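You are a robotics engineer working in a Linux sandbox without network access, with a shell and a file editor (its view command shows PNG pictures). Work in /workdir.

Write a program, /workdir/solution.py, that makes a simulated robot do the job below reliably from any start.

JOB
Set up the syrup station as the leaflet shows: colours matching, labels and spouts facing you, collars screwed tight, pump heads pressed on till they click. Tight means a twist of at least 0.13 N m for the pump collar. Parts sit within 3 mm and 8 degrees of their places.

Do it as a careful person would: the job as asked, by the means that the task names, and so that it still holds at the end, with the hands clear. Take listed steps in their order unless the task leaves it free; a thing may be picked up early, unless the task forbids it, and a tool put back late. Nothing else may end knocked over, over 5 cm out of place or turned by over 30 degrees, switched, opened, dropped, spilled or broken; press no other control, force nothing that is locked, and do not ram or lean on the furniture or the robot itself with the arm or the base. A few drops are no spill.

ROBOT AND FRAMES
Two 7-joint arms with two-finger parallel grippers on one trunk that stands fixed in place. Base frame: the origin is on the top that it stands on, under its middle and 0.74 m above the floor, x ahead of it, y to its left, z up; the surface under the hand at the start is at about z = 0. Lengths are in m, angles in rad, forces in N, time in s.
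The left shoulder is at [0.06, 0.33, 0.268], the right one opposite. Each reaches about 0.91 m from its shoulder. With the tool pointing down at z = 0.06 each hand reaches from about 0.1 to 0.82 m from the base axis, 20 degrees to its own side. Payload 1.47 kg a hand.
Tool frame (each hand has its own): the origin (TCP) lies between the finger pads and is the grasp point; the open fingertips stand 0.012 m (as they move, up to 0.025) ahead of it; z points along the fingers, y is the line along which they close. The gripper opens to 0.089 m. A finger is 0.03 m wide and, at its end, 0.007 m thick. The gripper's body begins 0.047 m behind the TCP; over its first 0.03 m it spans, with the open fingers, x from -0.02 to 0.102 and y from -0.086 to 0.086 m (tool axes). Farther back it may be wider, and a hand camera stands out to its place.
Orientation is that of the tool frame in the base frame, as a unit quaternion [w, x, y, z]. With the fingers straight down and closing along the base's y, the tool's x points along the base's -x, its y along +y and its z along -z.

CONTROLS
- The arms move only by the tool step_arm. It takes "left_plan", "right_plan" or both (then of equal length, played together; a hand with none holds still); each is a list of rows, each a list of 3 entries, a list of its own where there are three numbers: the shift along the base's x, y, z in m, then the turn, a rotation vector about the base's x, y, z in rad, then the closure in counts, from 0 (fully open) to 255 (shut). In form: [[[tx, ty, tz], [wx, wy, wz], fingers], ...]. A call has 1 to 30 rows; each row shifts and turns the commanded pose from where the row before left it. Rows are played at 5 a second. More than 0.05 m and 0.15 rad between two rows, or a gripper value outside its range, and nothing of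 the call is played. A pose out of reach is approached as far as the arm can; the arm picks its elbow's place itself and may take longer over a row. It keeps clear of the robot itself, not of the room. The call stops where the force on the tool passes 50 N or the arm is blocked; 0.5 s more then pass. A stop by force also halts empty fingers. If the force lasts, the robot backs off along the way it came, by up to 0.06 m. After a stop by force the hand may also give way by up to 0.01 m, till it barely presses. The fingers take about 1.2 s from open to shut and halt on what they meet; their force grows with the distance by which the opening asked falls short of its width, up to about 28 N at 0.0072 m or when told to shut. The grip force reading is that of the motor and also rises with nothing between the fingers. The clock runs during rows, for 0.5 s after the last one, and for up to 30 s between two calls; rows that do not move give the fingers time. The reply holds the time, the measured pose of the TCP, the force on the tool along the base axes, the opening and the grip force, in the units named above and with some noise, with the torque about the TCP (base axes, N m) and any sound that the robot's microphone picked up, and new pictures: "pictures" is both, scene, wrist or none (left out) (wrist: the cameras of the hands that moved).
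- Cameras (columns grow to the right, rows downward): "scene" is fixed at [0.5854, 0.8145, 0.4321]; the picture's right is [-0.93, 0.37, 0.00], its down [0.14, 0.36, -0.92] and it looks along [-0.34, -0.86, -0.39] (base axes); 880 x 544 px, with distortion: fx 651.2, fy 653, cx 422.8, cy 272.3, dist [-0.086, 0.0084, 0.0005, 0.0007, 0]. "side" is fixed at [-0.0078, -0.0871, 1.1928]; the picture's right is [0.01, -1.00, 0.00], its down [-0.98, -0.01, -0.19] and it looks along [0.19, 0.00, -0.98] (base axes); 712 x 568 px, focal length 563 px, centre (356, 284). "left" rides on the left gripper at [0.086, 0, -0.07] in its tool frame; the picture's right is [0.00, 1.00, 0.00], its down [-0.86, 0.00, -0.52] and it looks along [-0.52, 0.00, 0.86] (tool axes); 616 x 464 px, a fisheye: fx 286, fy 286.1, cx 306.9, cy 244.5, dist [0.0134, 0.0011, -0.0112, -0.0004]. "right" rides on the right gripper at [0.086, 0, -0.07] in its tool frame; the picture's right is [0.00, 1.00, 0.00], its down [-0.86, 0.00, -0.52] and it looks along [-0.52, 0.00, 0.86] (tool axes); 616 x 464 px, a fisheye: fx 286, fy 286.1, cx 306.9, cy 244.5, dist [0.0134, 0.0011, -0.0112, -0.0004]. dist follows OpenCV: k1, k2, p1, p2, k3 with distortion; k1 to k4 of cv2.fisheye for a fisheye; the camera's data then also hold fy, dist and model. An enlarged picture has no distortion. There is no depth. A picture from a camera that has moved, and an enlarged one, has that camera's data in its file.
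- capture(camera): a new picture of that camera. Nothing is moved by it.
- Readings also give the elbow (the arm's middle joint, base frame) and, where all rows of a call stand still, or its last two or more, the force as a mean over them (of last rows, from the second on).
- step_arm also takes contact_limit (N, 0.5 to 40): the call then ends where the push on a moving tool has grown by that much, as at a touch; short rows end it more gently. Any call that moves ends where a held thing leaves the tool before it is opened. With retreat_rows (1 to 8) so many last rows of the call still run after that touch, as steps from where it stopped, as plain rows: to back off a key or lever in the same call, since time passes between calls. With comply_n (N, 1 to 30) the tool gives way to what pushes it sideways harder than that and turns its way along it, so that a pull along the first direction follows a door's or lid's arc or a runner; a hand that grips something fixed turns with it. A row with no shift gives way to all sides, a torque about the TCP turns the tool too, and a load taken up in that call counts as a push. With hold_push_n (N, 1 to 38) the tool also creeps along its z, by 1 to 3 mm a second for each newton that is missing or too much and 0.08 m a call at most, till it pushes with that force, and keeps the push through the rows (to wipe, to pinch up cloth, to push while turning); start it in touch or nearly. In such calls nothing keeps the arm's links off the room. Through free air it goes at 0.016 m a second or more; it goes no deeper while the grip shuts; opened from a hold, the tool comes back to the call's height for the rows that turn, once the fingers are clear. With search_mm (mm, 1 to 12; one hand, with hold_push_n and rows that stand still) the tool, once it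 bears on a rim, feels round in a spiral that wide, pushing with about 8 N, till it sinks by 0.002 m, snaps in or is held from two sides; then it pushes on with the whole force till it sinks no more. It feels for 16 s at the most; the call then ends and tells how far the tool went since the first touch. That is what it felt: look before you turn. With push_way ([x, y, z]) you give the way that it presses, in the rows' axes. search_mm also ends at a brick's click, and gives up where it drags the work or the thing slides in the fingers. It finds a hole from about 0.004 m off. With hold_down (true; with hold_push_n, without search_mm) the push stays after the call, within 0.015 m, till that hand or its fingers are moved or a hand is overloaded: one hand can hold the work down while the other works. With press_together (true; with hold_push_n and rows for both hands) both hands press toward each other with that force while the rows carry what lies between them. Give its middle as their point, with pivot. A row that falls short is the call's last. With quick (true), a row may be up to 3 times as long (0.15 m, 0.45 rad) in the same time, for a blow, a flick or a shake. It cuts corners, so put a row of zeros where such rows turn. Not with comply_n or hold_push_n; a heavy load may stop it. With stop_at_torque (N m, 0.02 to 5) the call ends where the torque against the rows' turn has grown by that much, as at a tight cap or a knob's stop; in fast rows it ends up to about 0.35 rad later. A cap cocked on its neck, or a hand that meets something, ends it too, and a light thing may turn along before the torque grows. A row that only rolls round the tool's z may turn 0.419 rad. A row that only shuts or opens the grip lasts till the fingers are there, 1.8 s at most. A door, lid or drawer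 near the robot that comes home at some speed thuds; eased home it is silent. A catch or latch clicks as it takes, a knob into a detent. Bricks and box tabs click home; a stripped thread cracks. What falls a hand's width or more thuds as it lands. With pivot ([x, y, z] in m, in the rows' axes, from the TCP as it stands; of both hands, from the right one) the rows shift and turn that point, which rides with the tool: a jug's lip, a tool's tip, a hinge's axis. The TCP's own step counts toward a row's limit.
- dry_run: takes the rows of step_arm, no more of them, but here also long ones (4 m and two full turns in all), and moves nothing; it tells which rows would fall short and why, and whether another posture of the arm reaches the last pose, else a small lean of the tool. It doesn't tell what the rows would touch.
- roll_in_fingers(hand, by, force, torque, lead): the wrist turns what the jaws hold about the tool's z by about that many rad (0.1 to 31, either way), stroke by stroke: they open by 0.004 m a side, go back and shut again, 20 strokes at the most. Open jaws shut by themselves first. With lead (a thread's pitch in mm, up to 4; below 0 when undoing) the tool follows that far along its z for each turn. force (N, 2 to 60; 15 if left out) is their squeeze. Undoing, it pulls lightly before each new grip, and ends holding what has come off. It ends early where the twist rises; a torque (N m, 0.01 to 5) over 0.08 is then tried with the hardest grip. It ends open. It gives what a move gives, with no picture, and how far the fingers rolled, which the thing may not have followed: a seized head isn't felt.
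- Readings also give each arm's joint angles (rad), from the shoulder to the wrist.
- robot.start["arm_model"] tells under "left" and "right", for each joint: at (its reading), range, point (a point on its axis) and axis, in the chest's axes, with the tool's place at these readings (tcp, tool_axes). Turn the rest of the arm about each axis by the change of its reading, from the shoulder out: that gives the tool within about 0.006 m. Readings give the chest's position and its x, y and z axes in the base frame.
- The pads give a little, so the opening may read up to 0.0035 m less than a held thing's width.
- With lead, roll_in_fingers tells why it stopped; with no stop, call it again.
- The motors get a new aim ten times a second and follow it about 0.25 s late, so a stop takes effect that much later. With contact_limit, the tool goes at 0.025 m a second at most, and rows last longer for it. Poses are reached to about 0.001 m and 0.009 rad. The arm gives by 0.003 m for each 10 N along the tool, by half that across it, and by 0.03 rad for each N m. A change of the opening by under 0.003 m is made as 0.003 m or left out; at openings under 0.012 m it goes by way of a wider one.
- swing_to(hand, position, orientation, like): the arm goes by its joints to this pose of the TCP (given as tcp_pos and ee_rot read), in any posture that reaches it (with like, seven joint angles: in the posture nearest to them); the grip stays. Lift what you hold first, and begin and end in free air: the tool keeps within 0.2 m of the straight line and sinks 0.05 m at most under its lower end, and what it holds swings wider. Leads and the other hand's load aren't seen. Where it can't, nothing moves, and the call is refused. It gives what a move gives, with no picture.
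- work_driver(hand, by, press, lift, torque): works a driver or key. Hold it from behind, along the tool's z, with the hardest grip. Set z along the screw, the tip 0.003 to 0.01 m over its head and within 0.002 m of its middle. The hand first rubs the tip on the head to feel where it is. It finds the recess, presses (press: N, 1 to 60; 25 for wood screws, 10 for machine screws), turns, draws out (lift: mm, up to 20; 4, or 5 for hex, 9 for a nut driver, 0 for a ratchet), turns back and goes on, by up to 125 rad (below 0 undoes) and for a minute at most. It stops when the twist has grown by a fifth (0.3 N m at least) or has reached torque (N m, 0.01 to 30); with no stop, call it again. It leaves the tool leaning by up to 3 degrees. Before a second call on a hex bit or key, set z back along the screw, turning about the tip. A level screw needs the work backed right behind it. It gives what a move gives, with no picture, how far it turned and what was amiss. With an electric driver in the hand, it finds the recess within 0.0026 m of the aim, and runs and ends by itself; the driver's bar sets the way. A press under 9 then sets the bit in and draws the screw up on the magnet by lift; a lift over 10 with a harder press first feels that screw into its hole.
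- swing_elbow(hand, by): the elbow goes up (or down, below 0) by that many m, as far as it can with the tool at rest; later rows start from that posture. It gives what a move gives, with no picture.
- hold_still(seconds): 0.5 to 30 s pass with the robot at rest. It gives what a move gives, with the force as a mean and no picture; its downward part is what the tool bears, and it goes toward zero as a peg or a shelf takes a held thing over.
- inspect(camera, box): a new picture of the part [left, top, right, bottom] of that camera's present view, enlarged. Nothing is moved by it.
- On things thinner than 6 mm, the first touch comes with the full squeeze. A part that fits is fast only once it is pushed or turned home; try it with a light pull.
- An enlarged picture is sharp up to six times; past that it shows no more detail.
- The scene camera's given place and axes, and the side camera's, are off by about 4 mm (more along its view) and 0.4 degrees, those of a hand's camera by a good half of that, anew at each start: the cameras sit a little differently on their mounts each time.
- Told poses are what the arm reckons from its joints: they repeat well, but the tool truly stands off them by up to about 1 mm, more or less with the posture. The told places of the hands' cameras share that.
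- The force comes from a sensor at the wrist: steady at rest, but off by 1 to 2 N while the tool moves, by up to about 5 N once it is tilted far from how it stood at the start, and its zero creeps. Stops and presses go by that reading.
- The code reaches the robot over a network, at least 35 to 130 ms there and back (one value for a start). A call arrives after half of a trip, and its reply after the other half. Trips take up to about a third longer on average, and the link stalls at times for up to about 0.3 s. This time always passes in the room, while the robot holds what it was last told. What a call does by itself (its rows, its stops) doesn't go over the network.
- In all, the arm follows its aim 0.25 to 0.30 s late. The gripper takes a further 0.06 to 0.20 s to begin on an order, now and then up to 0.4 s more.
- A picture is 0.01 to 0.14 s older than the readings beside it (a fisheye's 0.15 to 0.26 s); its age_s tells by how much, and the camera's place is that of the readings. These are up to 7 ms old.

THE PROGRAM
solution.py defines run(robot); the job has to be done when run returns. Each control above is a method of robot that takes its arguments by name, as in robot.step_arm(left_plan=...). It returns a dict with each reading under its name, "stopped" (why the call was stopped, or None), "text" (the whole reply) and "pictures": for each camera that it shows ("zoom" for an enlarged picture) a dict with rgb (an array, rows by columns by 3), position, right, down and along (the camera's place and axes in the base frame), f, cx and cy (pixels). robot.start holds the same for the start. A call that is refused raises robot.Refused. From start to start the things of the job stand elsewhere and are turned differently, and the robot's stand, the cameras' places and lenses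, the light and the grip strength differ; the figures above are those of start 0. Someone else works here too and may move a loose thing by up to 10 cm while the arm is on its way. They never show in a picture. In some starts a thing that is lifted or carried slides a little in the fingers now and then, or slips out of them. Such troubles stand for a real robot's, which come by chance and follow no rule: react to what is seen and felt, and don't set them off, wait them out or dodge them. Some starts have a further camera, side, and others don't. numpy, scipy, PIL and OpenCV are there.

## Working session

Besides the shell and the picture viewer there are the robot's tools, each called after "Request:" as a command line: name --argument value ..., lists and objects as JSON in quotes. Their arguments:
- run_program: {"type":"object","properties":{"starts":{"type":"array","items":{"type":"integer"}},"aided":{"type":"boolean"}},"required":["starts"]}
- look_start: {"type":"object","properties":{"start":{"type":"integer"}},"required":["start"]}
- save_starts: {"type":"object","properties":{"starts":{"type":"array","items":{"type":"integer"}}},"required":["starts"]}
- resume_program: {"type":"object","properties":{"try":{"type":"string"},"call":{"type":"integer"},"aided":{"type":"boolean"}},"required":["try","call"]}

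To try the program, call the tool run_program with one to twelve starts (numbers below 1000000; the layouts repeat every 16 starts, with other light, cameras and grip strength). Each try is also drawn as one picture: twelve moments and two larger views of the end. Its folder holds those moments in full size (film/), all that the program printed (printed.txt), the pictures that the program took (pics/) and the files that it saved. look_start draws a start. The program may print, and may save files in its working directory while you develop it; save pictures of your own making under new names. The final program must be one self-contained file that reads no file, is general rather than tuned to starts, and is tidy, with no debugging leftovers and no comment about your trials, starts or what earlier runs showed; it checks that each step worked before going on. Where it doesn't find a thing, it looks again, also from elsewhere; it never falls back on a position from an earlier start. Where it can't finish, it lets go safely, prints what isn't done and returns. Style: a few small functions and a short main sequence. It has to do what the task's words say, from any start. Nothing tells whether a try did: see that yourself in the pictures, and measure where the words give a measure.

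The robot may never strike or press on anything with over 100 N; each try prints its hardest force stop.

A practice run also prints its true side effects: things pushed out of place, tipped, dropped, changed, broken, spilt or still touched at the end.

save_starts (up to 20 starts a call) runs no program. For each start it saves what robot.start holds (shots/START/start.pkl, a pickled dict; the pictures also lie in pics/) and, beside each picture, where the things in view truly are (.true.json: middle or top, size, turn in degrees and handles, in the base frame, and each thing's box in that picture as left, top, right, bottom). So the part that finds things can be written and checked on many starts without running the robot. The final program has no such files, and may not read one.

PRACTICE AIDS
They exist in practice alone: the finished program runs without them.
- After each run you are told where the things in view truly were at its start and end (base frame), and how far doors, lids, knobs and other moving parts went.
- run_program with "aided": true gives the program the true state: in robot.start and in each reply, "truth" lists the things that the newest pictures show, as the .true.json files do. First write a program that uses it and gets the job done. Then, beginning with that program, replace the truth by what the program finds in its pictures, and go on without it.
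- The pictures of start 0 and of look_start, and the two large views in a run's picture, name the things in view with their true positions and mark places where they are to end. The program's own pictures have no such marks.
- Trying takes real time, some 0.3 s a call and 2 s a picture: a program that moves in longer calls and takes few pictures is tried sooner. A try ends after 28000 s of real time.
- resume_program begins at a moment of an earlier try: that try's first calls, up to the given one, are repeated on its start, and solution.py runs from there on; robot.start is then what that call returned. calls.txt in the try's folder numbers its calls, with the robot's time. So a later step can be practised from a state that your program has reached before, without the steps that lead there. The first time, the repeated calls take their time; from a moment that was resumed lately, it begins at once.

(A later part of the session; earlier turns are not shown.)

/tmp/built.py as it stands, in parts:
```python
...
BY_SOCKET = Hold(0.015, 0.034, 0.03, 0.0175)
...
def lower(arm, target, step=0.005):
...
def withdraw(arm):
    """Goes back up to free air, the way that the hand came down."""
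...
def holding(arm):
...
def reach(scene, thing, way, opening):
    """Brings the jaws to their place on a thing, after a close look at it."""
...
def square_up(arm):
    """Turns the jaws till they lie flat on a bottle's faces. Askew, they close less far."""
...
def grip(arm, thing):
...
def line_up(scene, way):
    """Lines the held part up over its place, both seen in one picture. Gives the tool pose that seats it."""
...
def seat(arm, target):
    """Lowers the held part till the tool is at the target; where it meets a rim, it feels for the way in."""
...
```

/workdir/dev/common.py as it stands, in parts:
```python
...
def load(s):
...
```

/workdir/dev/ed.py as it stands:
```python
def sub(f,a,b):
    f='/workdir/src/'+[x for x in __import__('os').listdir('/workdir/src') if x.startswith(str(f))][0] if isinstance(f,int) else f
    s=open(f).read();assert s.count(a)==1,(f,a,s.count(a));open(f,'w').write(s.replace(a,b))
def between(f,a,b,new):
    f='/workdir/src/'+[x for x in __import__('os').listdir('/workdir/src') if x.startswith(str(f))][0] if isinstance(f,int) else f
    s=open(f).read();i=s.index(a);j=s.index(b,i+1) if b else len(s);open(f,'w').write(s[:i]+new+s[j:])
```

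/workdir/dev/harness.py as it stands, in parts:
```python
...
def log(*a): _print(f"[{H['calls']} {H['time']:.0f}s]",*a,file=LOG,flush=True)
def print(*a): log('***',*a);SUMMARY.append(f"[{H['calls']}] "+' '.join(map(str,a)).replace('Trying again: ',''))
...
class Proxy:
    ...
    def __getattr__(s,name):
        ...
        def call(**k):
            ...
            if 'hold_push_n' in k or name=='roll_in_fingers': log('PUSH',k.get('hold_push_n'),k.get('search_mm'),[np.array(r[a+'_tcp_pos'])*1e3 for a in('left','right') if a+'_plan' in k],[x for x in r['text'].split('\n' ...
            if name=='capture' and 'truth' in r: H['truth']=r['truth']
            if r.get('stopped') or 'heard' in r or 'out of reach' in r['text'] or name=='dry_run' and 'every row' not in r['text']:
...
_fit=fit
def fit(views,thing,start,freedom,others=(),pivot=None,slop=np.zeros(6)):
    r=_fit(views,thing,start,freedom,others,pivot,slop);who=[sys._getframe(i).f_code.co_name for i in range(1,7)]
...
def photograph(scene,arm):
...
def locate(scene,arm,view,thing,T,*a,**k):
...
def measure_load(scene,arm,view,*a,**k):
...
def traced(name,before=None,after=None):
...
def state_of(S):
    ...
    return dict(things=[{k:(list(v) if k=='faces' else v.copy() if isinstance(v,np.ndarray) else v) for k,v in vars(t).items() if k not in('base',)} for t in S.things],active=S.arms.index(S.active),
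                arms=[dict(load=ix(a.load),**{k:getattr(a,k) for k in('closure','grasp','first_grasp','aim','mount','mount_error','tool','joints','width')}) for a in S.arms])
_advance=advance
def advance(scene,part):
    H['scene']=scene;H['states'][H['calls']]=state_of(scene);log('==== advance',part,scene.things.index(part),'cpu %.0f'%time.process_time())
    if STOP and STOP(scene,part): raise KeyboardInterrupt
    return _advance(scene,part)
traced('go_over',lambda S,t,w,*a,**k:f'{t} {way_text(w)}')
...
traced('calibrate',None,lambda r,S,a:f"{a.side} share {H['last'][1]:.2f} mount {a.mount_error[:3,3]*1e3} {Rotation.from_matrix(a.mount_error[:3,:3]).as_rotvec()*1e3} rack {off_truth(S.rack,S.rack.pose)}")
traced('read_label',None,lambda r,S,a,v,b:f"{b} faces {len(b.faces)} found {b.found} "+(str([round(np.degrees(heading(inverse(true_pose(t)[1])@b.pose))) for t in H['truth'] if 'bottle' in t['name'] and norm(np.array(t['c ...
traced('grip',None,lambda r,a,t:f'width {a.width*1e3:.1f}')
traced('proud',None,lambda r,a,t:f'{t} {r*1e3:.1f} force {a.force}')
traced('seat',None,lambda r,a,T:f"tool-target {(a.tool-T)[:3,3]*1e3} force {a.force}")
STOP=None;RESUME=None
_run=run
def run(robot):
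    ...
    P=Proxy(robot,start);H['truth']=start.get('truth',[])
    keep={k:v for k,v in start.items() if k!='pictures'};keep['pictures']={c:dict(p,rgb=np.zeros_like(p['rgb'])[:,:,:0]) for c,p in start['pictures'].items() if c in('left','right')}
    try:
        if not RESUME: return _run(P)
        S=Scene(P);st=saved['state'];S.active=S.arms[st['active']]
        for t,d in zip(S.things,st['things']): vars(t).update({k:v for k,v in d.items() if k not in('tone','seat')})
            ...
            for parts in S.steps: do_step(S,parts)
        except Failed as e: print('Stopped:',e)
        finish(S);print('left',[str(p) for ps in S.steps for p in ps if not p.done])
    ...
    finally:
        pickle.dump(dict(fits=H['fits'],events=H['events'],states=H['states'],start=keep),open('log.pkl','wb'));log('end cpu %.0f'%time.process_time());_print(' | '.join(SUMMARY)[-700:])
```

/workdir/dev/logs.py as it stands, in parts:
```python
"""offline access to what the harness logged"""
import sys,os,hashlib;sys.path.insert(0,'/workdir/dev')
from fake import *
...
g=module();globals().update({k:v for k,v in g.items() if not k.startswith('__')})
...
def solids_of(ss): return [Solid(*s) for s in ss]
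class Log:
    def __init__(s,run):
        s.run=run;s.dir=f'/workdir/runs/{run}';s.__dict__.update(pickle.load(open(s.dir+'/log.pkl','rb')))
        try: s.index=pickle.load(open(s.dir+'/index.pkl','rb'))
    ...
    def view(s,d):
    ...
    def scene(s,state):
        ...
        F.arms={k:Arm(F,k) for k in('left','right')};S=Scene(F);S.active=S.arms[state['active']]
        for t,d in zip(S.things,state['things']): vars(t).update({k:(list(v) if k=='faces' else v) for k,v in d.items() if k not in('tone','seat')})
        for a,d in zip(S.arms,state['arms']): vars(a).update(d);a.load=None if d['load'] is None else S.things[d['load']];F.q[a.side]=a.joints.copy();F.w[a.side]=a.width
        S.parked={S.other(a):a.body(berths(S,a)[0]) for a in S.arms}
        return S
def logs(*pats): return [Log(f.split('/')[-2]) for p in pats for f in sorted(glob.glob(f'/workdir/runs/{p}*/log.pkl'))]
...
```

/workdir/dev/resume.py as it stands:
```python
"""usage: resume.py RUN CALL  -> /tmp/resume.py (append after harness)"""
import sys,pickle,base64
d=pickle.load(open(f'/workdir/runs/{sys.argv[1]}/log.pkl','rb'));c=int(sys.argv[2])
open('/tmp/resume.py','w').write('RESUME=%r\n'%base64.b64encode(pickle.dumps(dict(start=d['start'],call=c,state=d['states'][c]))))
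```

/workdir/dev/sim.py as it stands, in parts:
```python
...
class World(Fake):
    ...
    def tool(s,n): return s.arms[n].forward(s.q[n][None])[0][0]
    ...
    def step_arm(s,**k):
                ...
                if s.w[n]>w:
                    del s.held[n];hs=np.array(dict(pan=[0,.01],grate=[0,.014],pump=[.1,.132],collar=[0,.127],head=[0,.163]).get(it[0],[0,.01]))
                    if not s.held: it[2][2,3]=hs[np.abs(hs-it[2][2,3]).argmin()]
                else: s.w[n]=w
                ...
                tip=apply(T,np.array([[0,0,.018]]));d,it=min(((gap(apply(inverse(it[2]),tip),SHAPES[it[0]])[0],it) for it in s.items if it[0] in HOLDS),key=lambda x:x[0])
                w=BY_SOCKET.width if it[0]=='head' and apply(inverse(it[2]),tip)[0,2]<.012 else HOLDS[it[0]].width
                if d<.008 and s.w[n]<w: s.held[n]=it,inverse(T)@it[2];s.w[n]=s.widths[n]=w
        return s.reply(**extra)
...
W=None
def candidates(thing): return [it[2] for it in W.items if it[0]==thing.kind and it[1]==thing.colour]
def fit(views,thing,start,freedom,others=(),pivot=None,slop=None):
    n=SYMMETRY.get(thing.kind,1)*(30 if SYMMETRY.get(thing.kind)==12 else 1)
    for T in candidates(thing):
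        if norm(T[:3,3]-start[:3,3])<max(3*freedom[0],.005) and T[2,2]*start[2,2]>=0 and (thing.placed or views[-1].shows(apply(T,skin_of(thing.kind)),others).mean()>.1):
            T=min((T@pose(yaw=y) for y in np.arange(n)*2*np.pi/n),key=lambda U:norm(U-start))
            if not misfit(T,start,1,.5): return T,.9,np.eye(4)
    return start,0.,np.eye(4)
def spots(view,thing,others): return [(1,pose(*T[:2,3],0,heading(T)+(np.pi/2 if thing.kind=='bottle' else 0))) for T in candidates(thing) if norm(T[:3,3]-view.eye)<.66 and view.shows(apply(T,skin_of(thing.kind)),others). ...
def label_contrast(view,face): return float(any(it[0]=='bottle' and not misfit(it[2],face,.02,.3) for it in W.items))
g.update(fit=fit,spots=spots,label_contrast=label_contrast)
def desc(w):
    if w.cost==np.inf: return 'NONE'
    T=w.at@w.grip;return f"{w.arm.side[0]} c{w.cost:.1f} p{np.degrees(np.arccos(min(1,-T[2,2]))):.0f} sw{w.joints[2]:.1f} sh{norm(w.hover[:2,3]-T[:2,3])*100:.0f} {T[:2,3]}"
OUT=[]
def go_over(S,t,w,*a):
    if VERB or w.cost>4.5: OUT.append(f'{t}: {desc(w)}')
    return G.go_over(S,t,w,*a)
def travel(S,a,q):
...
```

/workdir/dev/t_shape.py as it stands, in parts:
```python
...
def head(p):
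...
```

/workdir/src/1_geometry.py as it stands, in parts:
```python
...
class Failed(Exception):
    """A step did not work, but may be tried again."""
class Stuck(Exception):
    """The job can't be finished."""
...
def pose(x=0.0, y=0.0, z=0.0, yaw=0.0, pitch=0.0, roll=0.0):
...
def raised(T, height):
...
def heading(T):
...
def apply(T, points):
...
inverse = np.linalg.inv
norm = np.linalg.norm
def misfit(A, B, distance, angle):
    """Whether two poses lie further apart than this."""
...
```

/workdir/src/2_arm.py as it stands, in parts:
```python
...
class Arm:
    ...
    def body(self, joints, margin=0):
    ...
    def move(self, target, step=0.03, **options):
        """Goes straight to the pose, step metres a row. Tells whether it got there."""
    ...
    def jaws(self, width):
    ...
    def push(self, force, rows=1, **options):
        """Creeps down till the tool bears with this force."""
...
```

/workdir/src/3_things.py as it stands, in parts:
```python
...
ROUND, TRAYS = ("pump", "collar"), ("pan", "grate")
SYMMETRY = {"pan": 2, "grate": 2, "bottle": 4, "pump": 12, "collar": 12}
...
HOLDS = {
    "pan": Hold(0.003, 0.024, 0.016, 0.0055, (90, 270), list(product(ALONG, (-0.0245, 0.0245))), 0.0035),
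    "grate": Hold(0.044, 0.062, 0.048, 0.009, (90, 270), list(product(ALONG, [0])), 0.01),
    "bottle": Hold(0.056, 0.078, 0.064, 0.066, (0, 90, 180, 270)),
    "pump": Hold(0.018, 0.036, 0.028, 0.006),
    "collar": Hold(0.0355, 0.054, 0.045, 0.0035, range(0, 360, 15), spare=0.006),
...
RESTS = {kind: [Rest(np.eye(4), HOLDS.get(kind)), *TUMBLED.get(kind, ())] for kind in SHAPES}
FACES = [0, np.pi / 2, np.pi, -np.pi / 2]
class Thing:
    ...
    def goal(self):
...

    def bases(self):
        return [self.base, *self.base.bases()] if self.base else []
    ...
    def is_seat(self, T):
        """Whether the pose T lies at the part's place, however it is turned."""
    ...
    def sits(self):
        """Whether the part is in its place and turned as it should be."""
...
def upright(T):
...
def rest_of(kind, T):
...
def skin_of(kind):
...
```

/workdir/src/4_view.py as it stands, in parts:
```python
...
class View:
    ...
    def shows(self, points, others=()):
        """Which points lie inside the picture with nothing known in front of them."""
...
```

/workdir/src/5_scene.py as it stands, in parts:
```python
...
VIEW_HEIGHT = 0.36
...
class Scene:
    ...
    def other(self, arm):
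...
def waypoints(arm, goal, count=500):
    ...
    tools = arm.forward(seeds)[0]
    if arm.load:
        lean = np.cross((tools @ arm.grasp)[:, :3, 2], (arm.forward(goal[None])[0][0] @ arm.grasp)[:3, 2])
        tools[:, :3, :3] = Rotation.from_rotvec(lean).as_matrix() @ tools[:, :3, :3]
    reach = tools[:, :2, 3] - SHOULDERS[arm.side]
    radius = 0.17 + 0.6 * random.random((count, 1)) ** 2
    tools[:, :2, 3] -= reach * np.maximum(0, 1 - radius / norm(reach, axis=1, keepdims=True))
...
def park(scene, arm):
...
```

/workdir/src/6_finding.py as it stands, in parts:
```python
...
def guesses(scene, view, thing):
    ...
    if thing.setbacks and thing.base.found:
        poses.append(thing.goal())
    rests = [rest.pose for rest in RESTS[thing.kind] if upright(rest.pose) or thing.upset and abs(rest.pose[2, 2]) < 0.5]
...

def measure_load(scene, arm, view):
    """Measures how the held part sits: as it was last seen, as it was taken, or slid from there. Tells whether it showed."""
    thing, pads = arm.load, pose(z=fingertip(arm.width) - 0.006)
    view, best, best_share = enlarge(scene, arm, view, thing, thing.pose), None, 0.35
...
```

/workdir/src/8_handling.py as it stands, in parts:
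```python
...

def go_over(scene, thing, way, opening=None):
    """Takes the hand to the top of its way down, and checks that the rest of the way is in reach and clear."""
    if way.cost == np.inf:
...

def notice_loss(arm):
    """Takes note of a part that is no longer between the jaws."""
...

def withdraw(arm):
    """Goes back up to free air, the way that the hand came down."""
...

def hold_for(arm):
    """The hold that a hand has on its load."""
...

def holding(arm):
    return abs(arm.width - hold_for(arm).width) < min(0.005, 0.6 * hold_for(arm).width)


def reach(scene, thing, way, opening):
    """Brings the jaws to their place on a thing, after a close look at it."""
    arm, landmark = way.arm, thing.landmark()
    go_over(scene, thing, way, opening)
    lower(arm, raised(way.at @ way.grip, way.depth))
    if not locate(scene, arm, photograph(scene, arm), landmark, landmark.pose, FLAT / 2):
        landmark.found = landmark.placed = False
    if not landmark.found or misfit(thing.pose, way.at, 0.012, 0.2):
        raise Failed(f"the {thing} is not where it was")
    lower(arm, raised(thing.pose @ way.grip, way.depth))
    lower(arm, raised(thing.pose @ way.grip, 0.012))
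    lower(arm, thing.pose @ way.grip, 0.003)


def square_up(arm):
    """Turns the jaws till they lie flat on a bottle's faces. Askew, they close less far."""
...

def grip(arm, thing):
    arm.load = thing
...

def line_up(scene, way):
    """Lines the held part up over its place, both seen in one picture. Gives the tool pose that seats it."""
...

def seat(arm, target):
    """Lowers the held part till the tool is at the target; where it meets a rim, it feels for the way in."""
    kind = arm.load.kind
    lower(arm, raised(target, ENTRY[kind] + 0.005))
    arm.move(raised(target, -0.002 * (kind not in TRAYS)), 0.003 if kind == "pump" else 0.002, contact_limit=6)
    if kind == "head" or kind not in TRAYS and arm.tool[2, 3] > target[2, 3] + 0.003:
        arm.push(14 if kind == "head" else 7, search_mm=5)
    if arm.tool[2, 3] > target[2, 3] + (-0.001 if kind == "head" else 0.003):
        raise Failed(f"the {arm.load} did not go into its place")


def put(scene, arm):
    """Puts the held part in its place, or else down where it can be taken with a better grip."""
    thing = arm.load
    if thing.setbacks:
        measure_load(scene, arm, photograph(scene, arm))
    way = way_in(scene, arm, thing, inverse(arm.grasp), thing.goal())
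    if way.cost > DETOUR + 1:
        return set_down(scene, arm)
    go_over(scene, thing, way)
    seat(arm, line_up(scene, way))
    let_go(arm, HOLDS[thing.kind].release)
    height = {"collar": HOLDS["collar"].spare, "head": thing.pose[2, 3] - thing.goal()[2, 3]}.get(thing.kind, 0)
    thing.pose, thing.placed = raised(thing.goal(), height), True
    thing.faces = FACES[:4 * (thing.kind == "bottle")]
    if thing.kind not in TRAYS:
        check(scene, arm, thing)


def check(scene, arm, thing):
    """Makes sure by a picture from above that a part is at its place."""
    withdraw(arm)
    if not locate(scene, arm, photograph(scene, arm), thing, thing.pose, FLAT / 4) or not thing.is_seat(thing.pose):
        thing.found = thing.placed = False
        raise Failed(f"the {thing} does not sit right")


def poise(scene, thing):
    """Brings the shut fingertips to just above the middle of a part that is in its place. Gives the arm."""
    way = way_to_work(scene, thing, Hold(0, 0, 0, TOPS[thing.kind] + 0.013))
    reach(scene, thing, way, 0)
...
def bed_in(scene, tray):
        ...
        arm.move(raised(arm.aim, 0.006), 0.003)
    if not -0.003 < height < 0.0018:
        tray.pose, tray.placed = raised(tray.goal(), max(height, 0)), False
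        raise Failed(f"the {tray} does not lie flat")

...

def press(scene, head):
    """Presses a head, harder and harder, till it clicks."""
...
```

```bash
. /workdir/dev/env; cd /workdir; python - <<'E'
import sys;sys.path.insert(0,'/workdir/dev')
from ed import *
sub(3,'''    def bases(self):''','''    def loose(self):
        """Its pose when it is in its place, but not yet made fast."""
        return raised(self.goal(), {"collar": 0.006, "head": 0.0045}.get(self.kind, 0))

    def bases(self):''')
sub(6,'poses.append(thing.goal())','poses.append(thing.loose())')
sub(8,'''def go_over(scene, thing, way, opening=None):
    """Takes the hand to the top of its way down, and checks that the rest of the way is in reach and clear."""''','''def go_over(scene, thing, way, opening=None):
    """Takes the hand to the top of its way down, and checks that the rest of the way is in reach and clear."""''')
sub(8,'''    if arm.load:
        measure_load(scene, arm, view)
        if misfit(inverse(arm.grasp), way.grip, 0.008, 0.08):
            raise Failed(f"the {thing} has slid between the jaws")
''','''    if arm.load and measure_load(scene, arm, view) and misfit(inverse(arm.grasp), way.grip, 0.008, 0.08):
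        raise Failed(f"the {thing} has slid between the jaws")
''')
between(8,'def notice_loss','def withdraw','''def holding(arm):
    return abs(arm.width - arm.rest.hold.width) < min(0.005, 0.6 * arm.rest.hold.width)


def notice_loss(arm):
    """Takes note of a part that is no longer between the jaws."""
    if arm.load and not holding(arm):
        print(f"The {arm.load} has slipped out of the jaws.")
        arm.load.found, arm.load.upset = False, True
        arm.load.setbacks += 1
        let_go(arm, arm.rest.hold.opening)


''')
between(8,'def hold_for','def square_up','''def reach(scene, thing, way, opening):
    """Brings the jaws to their place on a thing, after a close look at it."""
    arm, landmark = way.arm, thing.landmark()
    go_over(scene, thing, way, opening)
    lower(arm, raised(way.at @ way.grip, way.depth))
    if not (there := locate(scene, arm, photograph(scene, arm), landmark, landmark.pose, FLAT / 2)):
        scene.doubt(landmark)
    if not there or misfit(thing.pose, way.at, 0.012, 0.2):
        raise Failed(f"the {thing} is not where it was")
    lower(arm, raised(thing.pose @ way.grip, way.depth))
    lower(arm, raised(thing.pose @ way.grip, 0.012))
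    lower(arm, thing.pose @ way.grip, 0.003)


''')
between(8,'def grip(','def line_up','''def grip(arm, thing, rest):
    arm.load, arm.rest, arm.patience = thing, rest, thing.setbacks + 2
    arm.grasp = arm.first_grasp = inverse(arm.aim) @ thing.pose
    arm.jaws(max(rest.hold.width - 0.012, 0))
    if thing.kind == "bottle" and upright(thing.pose):
        square_up(arm)
    if not holding(arm):
        let_go(arm, rest.hold.opening)
        raise Failed(f"the jaws missed the {thing}")


def let_go(arm, opening):
    arm.load = None
    arm.jaws(opening)


def pick(scene, thing):
    way, rest = way_to_pick(scene, thing, thing.pose), rest_of(thing.kind, thing.pose)
    reach(scene, thing, way, rest.hold.opening)
    grip(way.arm, thing, rest)
    thing.placed = False


def hand_over(scene, giver):
    """Passes a part that was not upright to the other hand, which takes it with the usual grip."""
    thing, taker = giver.load, scene.other(giver)
    rest, usual = RESTS[thing.kind][0], counter_grip(thing.kind, inverse(giver.first_grasp), giver.rest.hold.width)
    if usual is None or thing.setbacks > giver.patience:
        return set_down(scene, giver)
    give, take = meeting(scene, giver, usual)
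    taker.jaws(rest.hold.opening)
    if not (take_turn(scene, giver, give) and travel(scene, taker, take)):
        raise Failed(f"the hands can't meet to turn the {thing} over")
    measure_load(scene, giver, photograph(scene, giver))
    ready, target = taker.aim, thing.pose @ usual
    try:
        lower(taker, target @ pose(z=-0.03))
        lower(taker, target, 0.003)
        grip(taker, thing, rest)
        let_go(giver, giver.rest.hold.release)
        giver.move(giver.aim @ pose(z=-0.06), 0.005)
    finally:
        taker.move(ready, 0.005)
    scene.active = giver


def set_down(scene, arm):
    """Puts the held part down out of its place."""
    thing, way = arm.load, way_to_set_down(scene, arm)
    go_over(scene, thing, way)
    lower(arm, raised(way.at @ inverse(arm.grasp), way.depth))
    lower(arm, raised(way.at @ inverse(arm.grasp), 0.006))
    arm.move(raised(way.at @ inverse(arm.grasp), -0.002), 0.0015, contact_limit=5)
    let_go(arm, arm.rest.hold.release)
    thing.pose, thing.found = way.at, thing.setbacks <= arm.patience and not thing.faces


''')
sub(8,'''        measure_load(scene, arm, view)
        if not locate(scene, arm, view, landmark, landmark.pose, FLAT / 3):
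            raise''','''        if not measure_load(scene, arm, view):
            raise Failed(f"the {thing} can't be made out between the jaws")
        if not locate(scene, arm, view, landmark, landmark.pose, FLAT / 3):
            scene.doubt(landmark)
            raise''')
between(8,'def seat(','def poise','''def seat(arm, target):
    """Lowers the held part till the tool is at the target; where it meets a rim, it feels for the way in."""
    kind = arm.load.kind
    lower(arm, raised(target, ENTRY[kind] + 0.005))
    arm.move(raised(target, -0.002 * (kind not in TRAYS)), 0.003 if kind == "pump" else 0.002, contact_limit=6)
    high = lambda: kind not in TRAYS and arm.tool[2, 3] > target[2, 3] + (-0.001 if kind == "head" else 0.003)
    for options in ({"rows": 6}, {"search_mm": 4}):
        if high():
            arm.push(14 if kind == "head" else 7, **options)
    if high() or arm.tool[2, 3] > target[2, 3] + 0.006:
        raise Failed(f"the {arm.load} did not go into its place")


def put(scene, arm):
    """Puts the held part in its place, or else down where it can be looked at and taken with a better grip."""
    thing = arm.load
    if thing.setbacks:
        measure_load(scene, arm, photograph(scene, arm))
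    way = way_in(scene, arm, thing, inverse(arm.grasp))
    if thing.kind != "pump" and (way.cost > DETOUR + 1 or thing.setbacks > arm.patience or thing.faces) or way.cost == np.inf:
        return set_down(scene, arm)
    go_over(scene, thing, way)
    seat(arm, line_up(scene, way))
    let_go(arm, HOLDS[thing.kind].release)
    thing.pose, thing.placed = thing.loose(), True
    if thing.kind == "bottle":
        thing.faces = dict(zip(FACES, (0.2, 0, 0, 0)))
    if thing.kind not in TRAYS:
        check(scene, arm, thing)


def check(scene, arm, thing):
    """Makes sure by a picture from above that a part is at its place."""
    withdraw(arm)
    if not locate(scene, arm, photograph(scene, arm), thing, thing.pose, FLAT / 4) or not thing.is_seat(thing.pose):
        thing.found = thing.placed = scene.rack.found = False
        thing.upset = True
        raise Failed(f"the {thing} does not sit right")


''')
sub(8,'''    if not -0.003 < height < 0.0018:
        tray.pose, tray.placed = raised(tray.goal(), max(height, 0)), False
''','''    if not -0.003 < height < 0.0018:
        tray.pose, tray.placed = raised(tray.goal(), max(height, 0)), False
''')
sub(8,'''def press(scene, head):''','''def align(scene, head):
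    """Turns a head, where it sits, so that its spout comes round to the front."""
    way = way_to_work(scene, head, HOLDS["head"])
    reach(scene, head, way, HOLDS["head"].opening)
    arm, askew = way.arm, np.clip(heading(inverse(head.goal()) @ head.pose), -0.3, 0.3)
    grip(arm, head, RESTS["head"][0])
    arm.move(head.pose @ pose(yaw=-askew) @ inverse(arm.grasp), 0.01, stop_at_torque=0.5)
    let_go(arm, HOLDS["head"].release)
    check(scene, arm, head)


def press(scene, head):''')
E
cat > src/9_main.py <<'E'
# ---------------------------------------------------------------- the job

FINISHES = {"pan": bed_in, "grate": bed_in, "collar": screw, "head": press}


def get_bearings(scene):
    """Finds the rack and sets both hands' cameras by it."""
    for arm in scene.arms:
        arm.move(raised(arm.tool, max(VIEW_HEIGHT - arm.tool[2, 3], 0)))
    waiting = [scene.active, scene.other(scene.active)]
    for _ in range(6):
        with suppress(Failed):
            find(scene, [scene.rack])
            calibrate(scene, waiting[0])
            waiting.pop(0)
        if not waiting:
            return
    raise Stuck("the cameras can't be set by the rack")


def advance(scene, part):
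    """Does the next thing that a part needs: into a hand, the right way up, into its place, fast."""
    find(scene, scene.things)
    if arm := scene.holder(part):
        (put if upright(arm.rest.pose) else hand_over)(scene, arm)
    elif not part.sits():
        (align if part.placed and part.kind == "head" else pick)(scene, part)
    else:
        if part.kind in FINISHES:
            FINISHES[part.kind](scene, part)
        part.done = part.sits()


def do_step(scene, parts):
    """Does one step of the leaflet. A part that gives trouble is tried again after the others."""
    for _ in range(25 * len(parts)):
        part = min((part for part in parts if not part.done), key=lambda part: (not scene.holder(part), part.setbacks))
        try:
            advance(scene, part)
        except Failed as trouble:
            print(f"Trying again: {trouble}")
            part.setbacks += 1
        for arm in scene.arms:
            withdraw(arm)
        if part.done:
            scene.tried.clear()
        if all(part.done for part in parts):
            return
    raise Stuck(f"the {part} won't go into its place")


def finish(scene):
    """Puts down whatever is still held and takes the hands clear."""
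    for arm in scene.arms:
        for _ in range(3):
            with suppress(Failed):
                if arm.load:
                    set_down(scene, arm)
            withdraw(arm)
        if arm.load:
            top = arm.aim
            arm.move(raised(top, -top[2, 3]), 0.002, contact_limit=4)
            let_go(arm, arm.rest.hold.release)
            arm.move(top, 0.01)
    for arm in (scene.active, scene.other(scene.active)):
        with suppress(Failed):
            park(scene, arm)


def run(robot):
    scene = Scene(robot)
    try:
        get_bearings(scene)
        for parts in scene.steps:
            do_step(scene, parts)
    except Stuck as trouble:
        print(f"Stopped: {trouble}")
    finish(scene)
    left = [str(part) for parts in scene.steps for part in parts if not part.done]
    print("Not done: " + ", ".join(left) if left else "The syrup station is set up.")
E
python - <<'E'
import sys;sys.path.insert(0,'/workdir/dev')
from ed import *
H='/workdir/dev/harness.py'
sub(H,"(list(v) if k=='faces' else","(dict(v) if k=='faces' else")
sub(H,"for k in('closure','grasp','first_grasp','aim','mount','mount_error','tool','joints','width')}) for a in S.arms])","for k in('closure','grasp','first_grasp','aim','mount','mount_error','tool','joints','width','patience')},rest=[r is a.rest for r in RESTS[a.load.kind]].index(True) if a.load else 0) for a in S.arms])")
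sub(H,"vars(a).update(d);a.load=None if d['load'] is None else S.things[d['load']]","vars(a).update(d);a.load=None if d['load'] is None else S.things[d['load']];a.rest=a.load and RESTS[a.load.kind][d['rest']]")
sub(H,"a.body(berths(S,a)[0]) for","a.body(berths(S,a)[0],BERTH) for")
sub(H,"except Failed as e: print('Stopped:',e)","except Stuck as e: print('Stopped:',e)")
sub(H,"traced('grip',None,lambda r,a,t:","traced('grip',None,lambda r,a,t,x:")
sub(H,"""f"{b} faces {len(b.faces)} found {b.found} "+""","""f"{b} faces {[round(float(x),2) for x in b.faces.values()]} "+""")
sub(H,"""    if STOP and STOP(scene,part): raise KeyboardInterrupt
""","""    dump()
    if STOP and STOP(scene,part) or H['time']>LIMIT: raise KeyboardInterrupt
""")
sub(H,"STOP=None;RESUME=None\n","""STOP=None;RESUME=None;LIMIT=3600
def dump():
    import resource
    with open('log.pkl','ab') as f: pickle.dump(dict(fits=H['fits'],events=H['events'],states=H['states'],start=H['keep']),f)
    H.update(fits=[],events=[],states={},rss=resource.getrusage(0).ru_maxrss//1024)
""")
sub(H,"    try:\n        if not RESUME","    H['keep']=keep\n    try:\n        if not RESUME")
sub(H,"pickle.dump(dict(fits=H['fits'],events=H['events'],states=H['states'],start=keep),open('log.pkl','wb'));log(","dump();log(")
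sub(H,"'cpu %.0f'%time.process_time())\n    dump","'cpu %.0f'%time.process_time(),'rss',H.get('rss'))\n    dump")
sub(H,"keep['pictures']={c:dict(p,rgb=np.zeros_like(p['rgb'])[:,:,:0])","keep['pictures']={c:dict(p,rgb=np.zeros_like(p['rgb'])[:,:,:0])")
# swing deviation
sub(H,"            if name=='capture' and","""            if name=='swing_to' and (dev:=np.abs(np.array(r[k['hand']+'_joint angles'])-k['like']).max())>.15: log('SWING off by %.2f'%dev)
            if name=='capture' and""")
Lg='/workdir/dev/logs.py'
sub(Lg,"s.__dict__.update(pickle.load(open(s.dir+'/log.pkl','rb')))","s.__dict__.update(load_log(run))")
sub(Lg,"class Log:","""def load_log(run):
    f=open(f'/workdir/runs/{run}/log.pkl','rb');D=pickle.load(f)
    while True:
        try: d=pickle.load(f)
        except Exception: return D
        D['fits']+=d['fits'];D['events']+=d['events'];D['states'].update(d['states'])
class Log:""")
sub(Lg,"{k:(list(v) if k=='faces' else v)","{k:((dict(v) if isinstance(v,dict) else dict.fromkeys(v,0)) if k=='faces' else v)")
sub(Lg,"S.things[d['load']];F.q","S.things[d['load']];a.rest=a.load and RESTS[a.load.kind][d.get('rest',0)];F.q")
sub(Lg,"a.body(berths(S,a)[0]) for","a.body(berths(S,a)[0],BERTH) for")
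open('/workdir/dev/resume.py','w').write('''"""usage: resume.py RUN CALL  -> /tmp/resume.py (append after harness)"""
import sys,pickle,base64
from logs import load_log
d=load_log(sys.argv[1]);c=int(sys.argv[2]);st=d['states'][c]
for t in st['things']: t['faces']=t['faces'] if isinstance(t['faces'],dict) else dict.fromkeys(t['faces'],0)
open('/tmp/resume.py','w').write('RESUME=%r\\n'%base64.b64encode(pickle.dumps(dict(start=d['start'],call=c,state=st))))
''')
S='/workdir/dev/sim.py'
sub(S,"""                    del s.held[n];hs=""","""                    del s.held[n];rest=rest_of(it[0],it[2]).pose;hs=""")
sub(S,"if not s.held: it[2][2,3]=hs[np.abs(hs-it[2][2,3]).argmin()]","if not s.held: it[2][2,3]=hs[np.abs(hs-it[2][2,3]).argmin()] if upright(rest) else rest[2,3]")
sub(S,"w=BY_SOCKET.width if it[0]=='head' and apply(inverse(it[2]),tip)[0,2]<.012 else HOLDS[it[0]].width","w=HOLDS[it[0]].width if (inverse(it[2])@T)[2,2]<-.6 else rest_of(it[0],it[2]).hold.width")
sub(S,"if d<.008 and s.w[n]<w","if d<.012 and s.w[n]<w")
between(S,"def fit(views","g.update(fit","""def fit(views,thing,start,freedom,others=(),pivot=None,slop=None):
    n=SYMMETRY.get(thing.kind,1)*(30 if SYMMETRY.get(thing.kind)==12 else 1)
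    for T in candidates(thing):
        if norm(T[:3,3]-start[:3,3])<max(3*freedom[0],.005) and (thing.placed or views[-1].shows(apply(T,skin_of(thing.kind)),others).mean()>.1):
            T=min((T@pose(yaw=y) for y in np.arange(n)*2*np.pi/n),key=lambda U:norm(U-start))
            if not misfit(T,start,1,.5): return T,.9,np.eye(4)
    return start,0.,np.eye(4)
def spots(view,thing,rest,others):
    out=[]
    for T in candidates(thing):
        if norm(T[:3,3]-view.eye)<.66 and view.shows(apply(T,skin_of(thing.kind)),others).mean()>.6:
            r=rest_of(thing.kind,T).pose
            if upright(rest) and abs(T[2,2])>.7: out.append(pose(*T[:2,3],0,heading(T)+(np.pi/2 if thing.kind=='bottle' else 0)))
            elif r is rest: out.append(T)
    return out
def label_contrast(view,b,turn): return 1.3*any(it[0]=='bottle' and not misfit(it[2],b.pose@pose(yaw=turn),.02,.3) for it in W.items)-.2
""")
E
time python dev/sim.py 0 0 4 2>&1 | cut -c1-400
```

```text
0 cpu 36 calls 1065 sim 1229 | The syrup station is set up.
4 cpu 78 calls 1095 sim 1285 | The syrup station is set up.
real	1m55.120s
user	1m54.476s
sys	0m0.200s
```

```bash
. /workdir/dev/env; cd /workdir; cat > /tmp/prof.py <<'E'
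import sys;sys.path.insert(0,'/workdir/dev')
from logs import *
import cProfile,pstats,time
L=Log('020_start4')
for call,ix in((176,6),(214,3),(887,12)):
    c=max(k for k in L.states if k<=call);S=L.scene(L.states[c]);th=S.things[ix]
    for t in S.things: t.share=1;t.upset=False
    g['photograph']=lambda *a:(_ for _ in ()).throw(KeyboardInterrupt)
    pr=cProfile.Profile();t0=time.time();pr.enable()
    try: g['advance'](S,th)
    except KeyboardInterrupt: pass
    except Failed as e: print(e)
    pr.disable();print(call,th,'%.1f s'%(time.time()-t0))
    st=pstats.Stats(pr);rows=sorted(st.stats.items(),key=lambda x:-x[1][3])
    print('  ',[(k[2],v[0],round(v[3],1)) for k,v in rows if 'built' in k[0]][:14])
E
python /tmp/prof.py; dev/lg 020_start4 172 226 | cut -c1-110
```

```text
176 grate 0.1 s
   [('advance', 1, 0.1), ('put', 1, 0.1), ('way_in', 1, 0.0), ('cheapest', 1, 0.0), ('<genexpr>', 3, 0.0), ('approach', 2, 0.0), ('solve', 4, 0.0), ('forward', 107, 0.0), ('gaps', 20, 0.0), ('go_over', 1, 0.0), ('take_turn', 1, 0.0), ('travel', 1, 0.0), ('distance', 152, 0.0), ('gaps', 5, 0.0)]
214 red bottle 1.3 s
   [('advance', 1, 1.3), ('pick', 1, 1.3), ('way_to_pick', 1, 1.3), ('approach', 60, 1.2), ('solve', 95, 0.7), ('forward', 2286, 0.4), ('gaps', 507, 0.4), ('distance', 2861, 0.2), ('link_gaps', 135, 0.1), ('onward_cost', 4, 0.1), ('way_in', 4, 0.1), ('cheapest', 8, 0.1), ('<genexpr>', 8, 0.1), ('moved', 3736, 0.1)]
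887 green head 0.0 s
   [('advance', 1, 0.0), ('put', 1, 0.0), ('way_in', 1, 0.0), ('cheapest', 1, 0.0), ('<genexpr>', 2, 0.0), ('approach', 1, 0.0), ('solve', 2, 0.0), ('go_over', 1, 0.0), ('take_turn', 1, 0.0), ('forward', 61, 0.0), ('gaps', 15, 0.0), ('travel', 1, 0.0), ('distance', 85, 0.0), ('gaps', 5, 0.0)]
[174 277s] grip -> width 44.1
[176 281s] ==== advance grate 6
[176 281s] go_over grate r c0.0 pitch0 sw0.0 sh0 at [267.8 -31.3 55.8]
[180 285s] load grate 0.78 0.78 0.78 0.80 0.79 0.39 0.28 0.78 shift [-0.3 0.2 0.5] turn [0. 0.1 0.1] width 44.
[184 294s] load grate 0.71 0.71 0.79 0.77 0.70 0.38 0.21 0.71 shift [-0.3 0. 0. ] turn [-0. -0. -0.1] width 44
[184 294s] line_up locate r rack ok 0.90 at [312.4 -50.6 0. ] moved [ 0.7 -1.3 0. ] err [ 0.4 -0.6 0. ] 0.3deg
[187 328s] in row 4 (right hand): touch [([0.2, 0.2, 0.4])] 
[187 328s] seat -> tool-target [0.5 0.2 2.6] force [0.2 0.2 0.4]
[190 333s] ==== advance grate 6
[190 333s] go_over grate l c0.0 pitch0 sw0.0 sh0 at [268.4 -50.9 72. ]
[205 365s] reach locate l rack ok 0.74 at [312. -49.6 0. ] moved [-0.5 1. 0. ] err [-0. 0.4 0. ] 0.1deg 
[209 372s] in row 8 (left hand): touch [([-0.4, -0.5, 0.8])] 
[209 372s] proud -> grate 6.4 force [-0.4 -0.5 0.8]
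[210 374s] PUSH 6 3 [([268.8, -50.3, 58.7])] ["left joints allow a turn about the tool's z of: [3.142, -3.142]
[210 374s] in row 1 (left hand): it sank and bears again, or is held from two sides [([-0.3, -0.1, 0.7])] 
[212 378s] in row 9 (left hand): touch [([-0.5, -0.2, 0.4])] 
[212 378s] proud -> grate -0.3 force [-0.5 -0.2 0.4]
[214 382s] ==== advance red bottle 3
[214 382s] go_over red bottle l c1.5 pitch32 sw0.0 sh0 at [229.6 445.5 91.8]
[224 398s] reach locate l red bottle ok 0.61 at [220.5 437.8 0. ] moved [-2.8 -5. 0. ] err [-5.5 -4.2 0. ] 29.
[224 398s] *** Trying again: the red bottle is not where it was
[226 403s] ==== advance green bottle 4
[226 403s] go_over green bottle l c0.1 pitch0 sw0.0 sh0 at [442.9 99.8 87.1]
```

```bash
. /workdir/dev/env; cd /workdir; wc -l src/*.py; ls dev; cat dev/build.sh
```

```text
  152 src/1_geometry.py
  174 src/2_arm.py
  134 src/3_things.py
  198 src/4_view.py
  180 src/5_scene.py
  265 src/6_finding.py
  164 src/7_plan.py
  263 src/8_handling.py
   80 src/9_main.py
 1610 total
bench.py
build.sh
common.py
data.py
ed.py
env
fake.py
fitrack.py
harness.py
layouts.pkl
lg
lib0.py
lib1.py
logs.py
m0.png
m1.png
m2.png
m3.png
mk_layouts.py
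model14.py
plan.py
resume.py
sim.py
t.png
t_big.py
t_big2.py
t_fit.py
t_label.py
t_leaf.py
t_load.py
t_plan.py
t_probe.py
t_scan.py
t_shape.py
t_sheet.py
t_spots.py
t_survey.py
t_swing.py
viz.py
#!/bin/sh
cd /workdir && cat src/[0-9]*.py "$@" > solution.py && python -c "import ast;ast.parse(open('solution.py').read())" && wc -l solution.py
```

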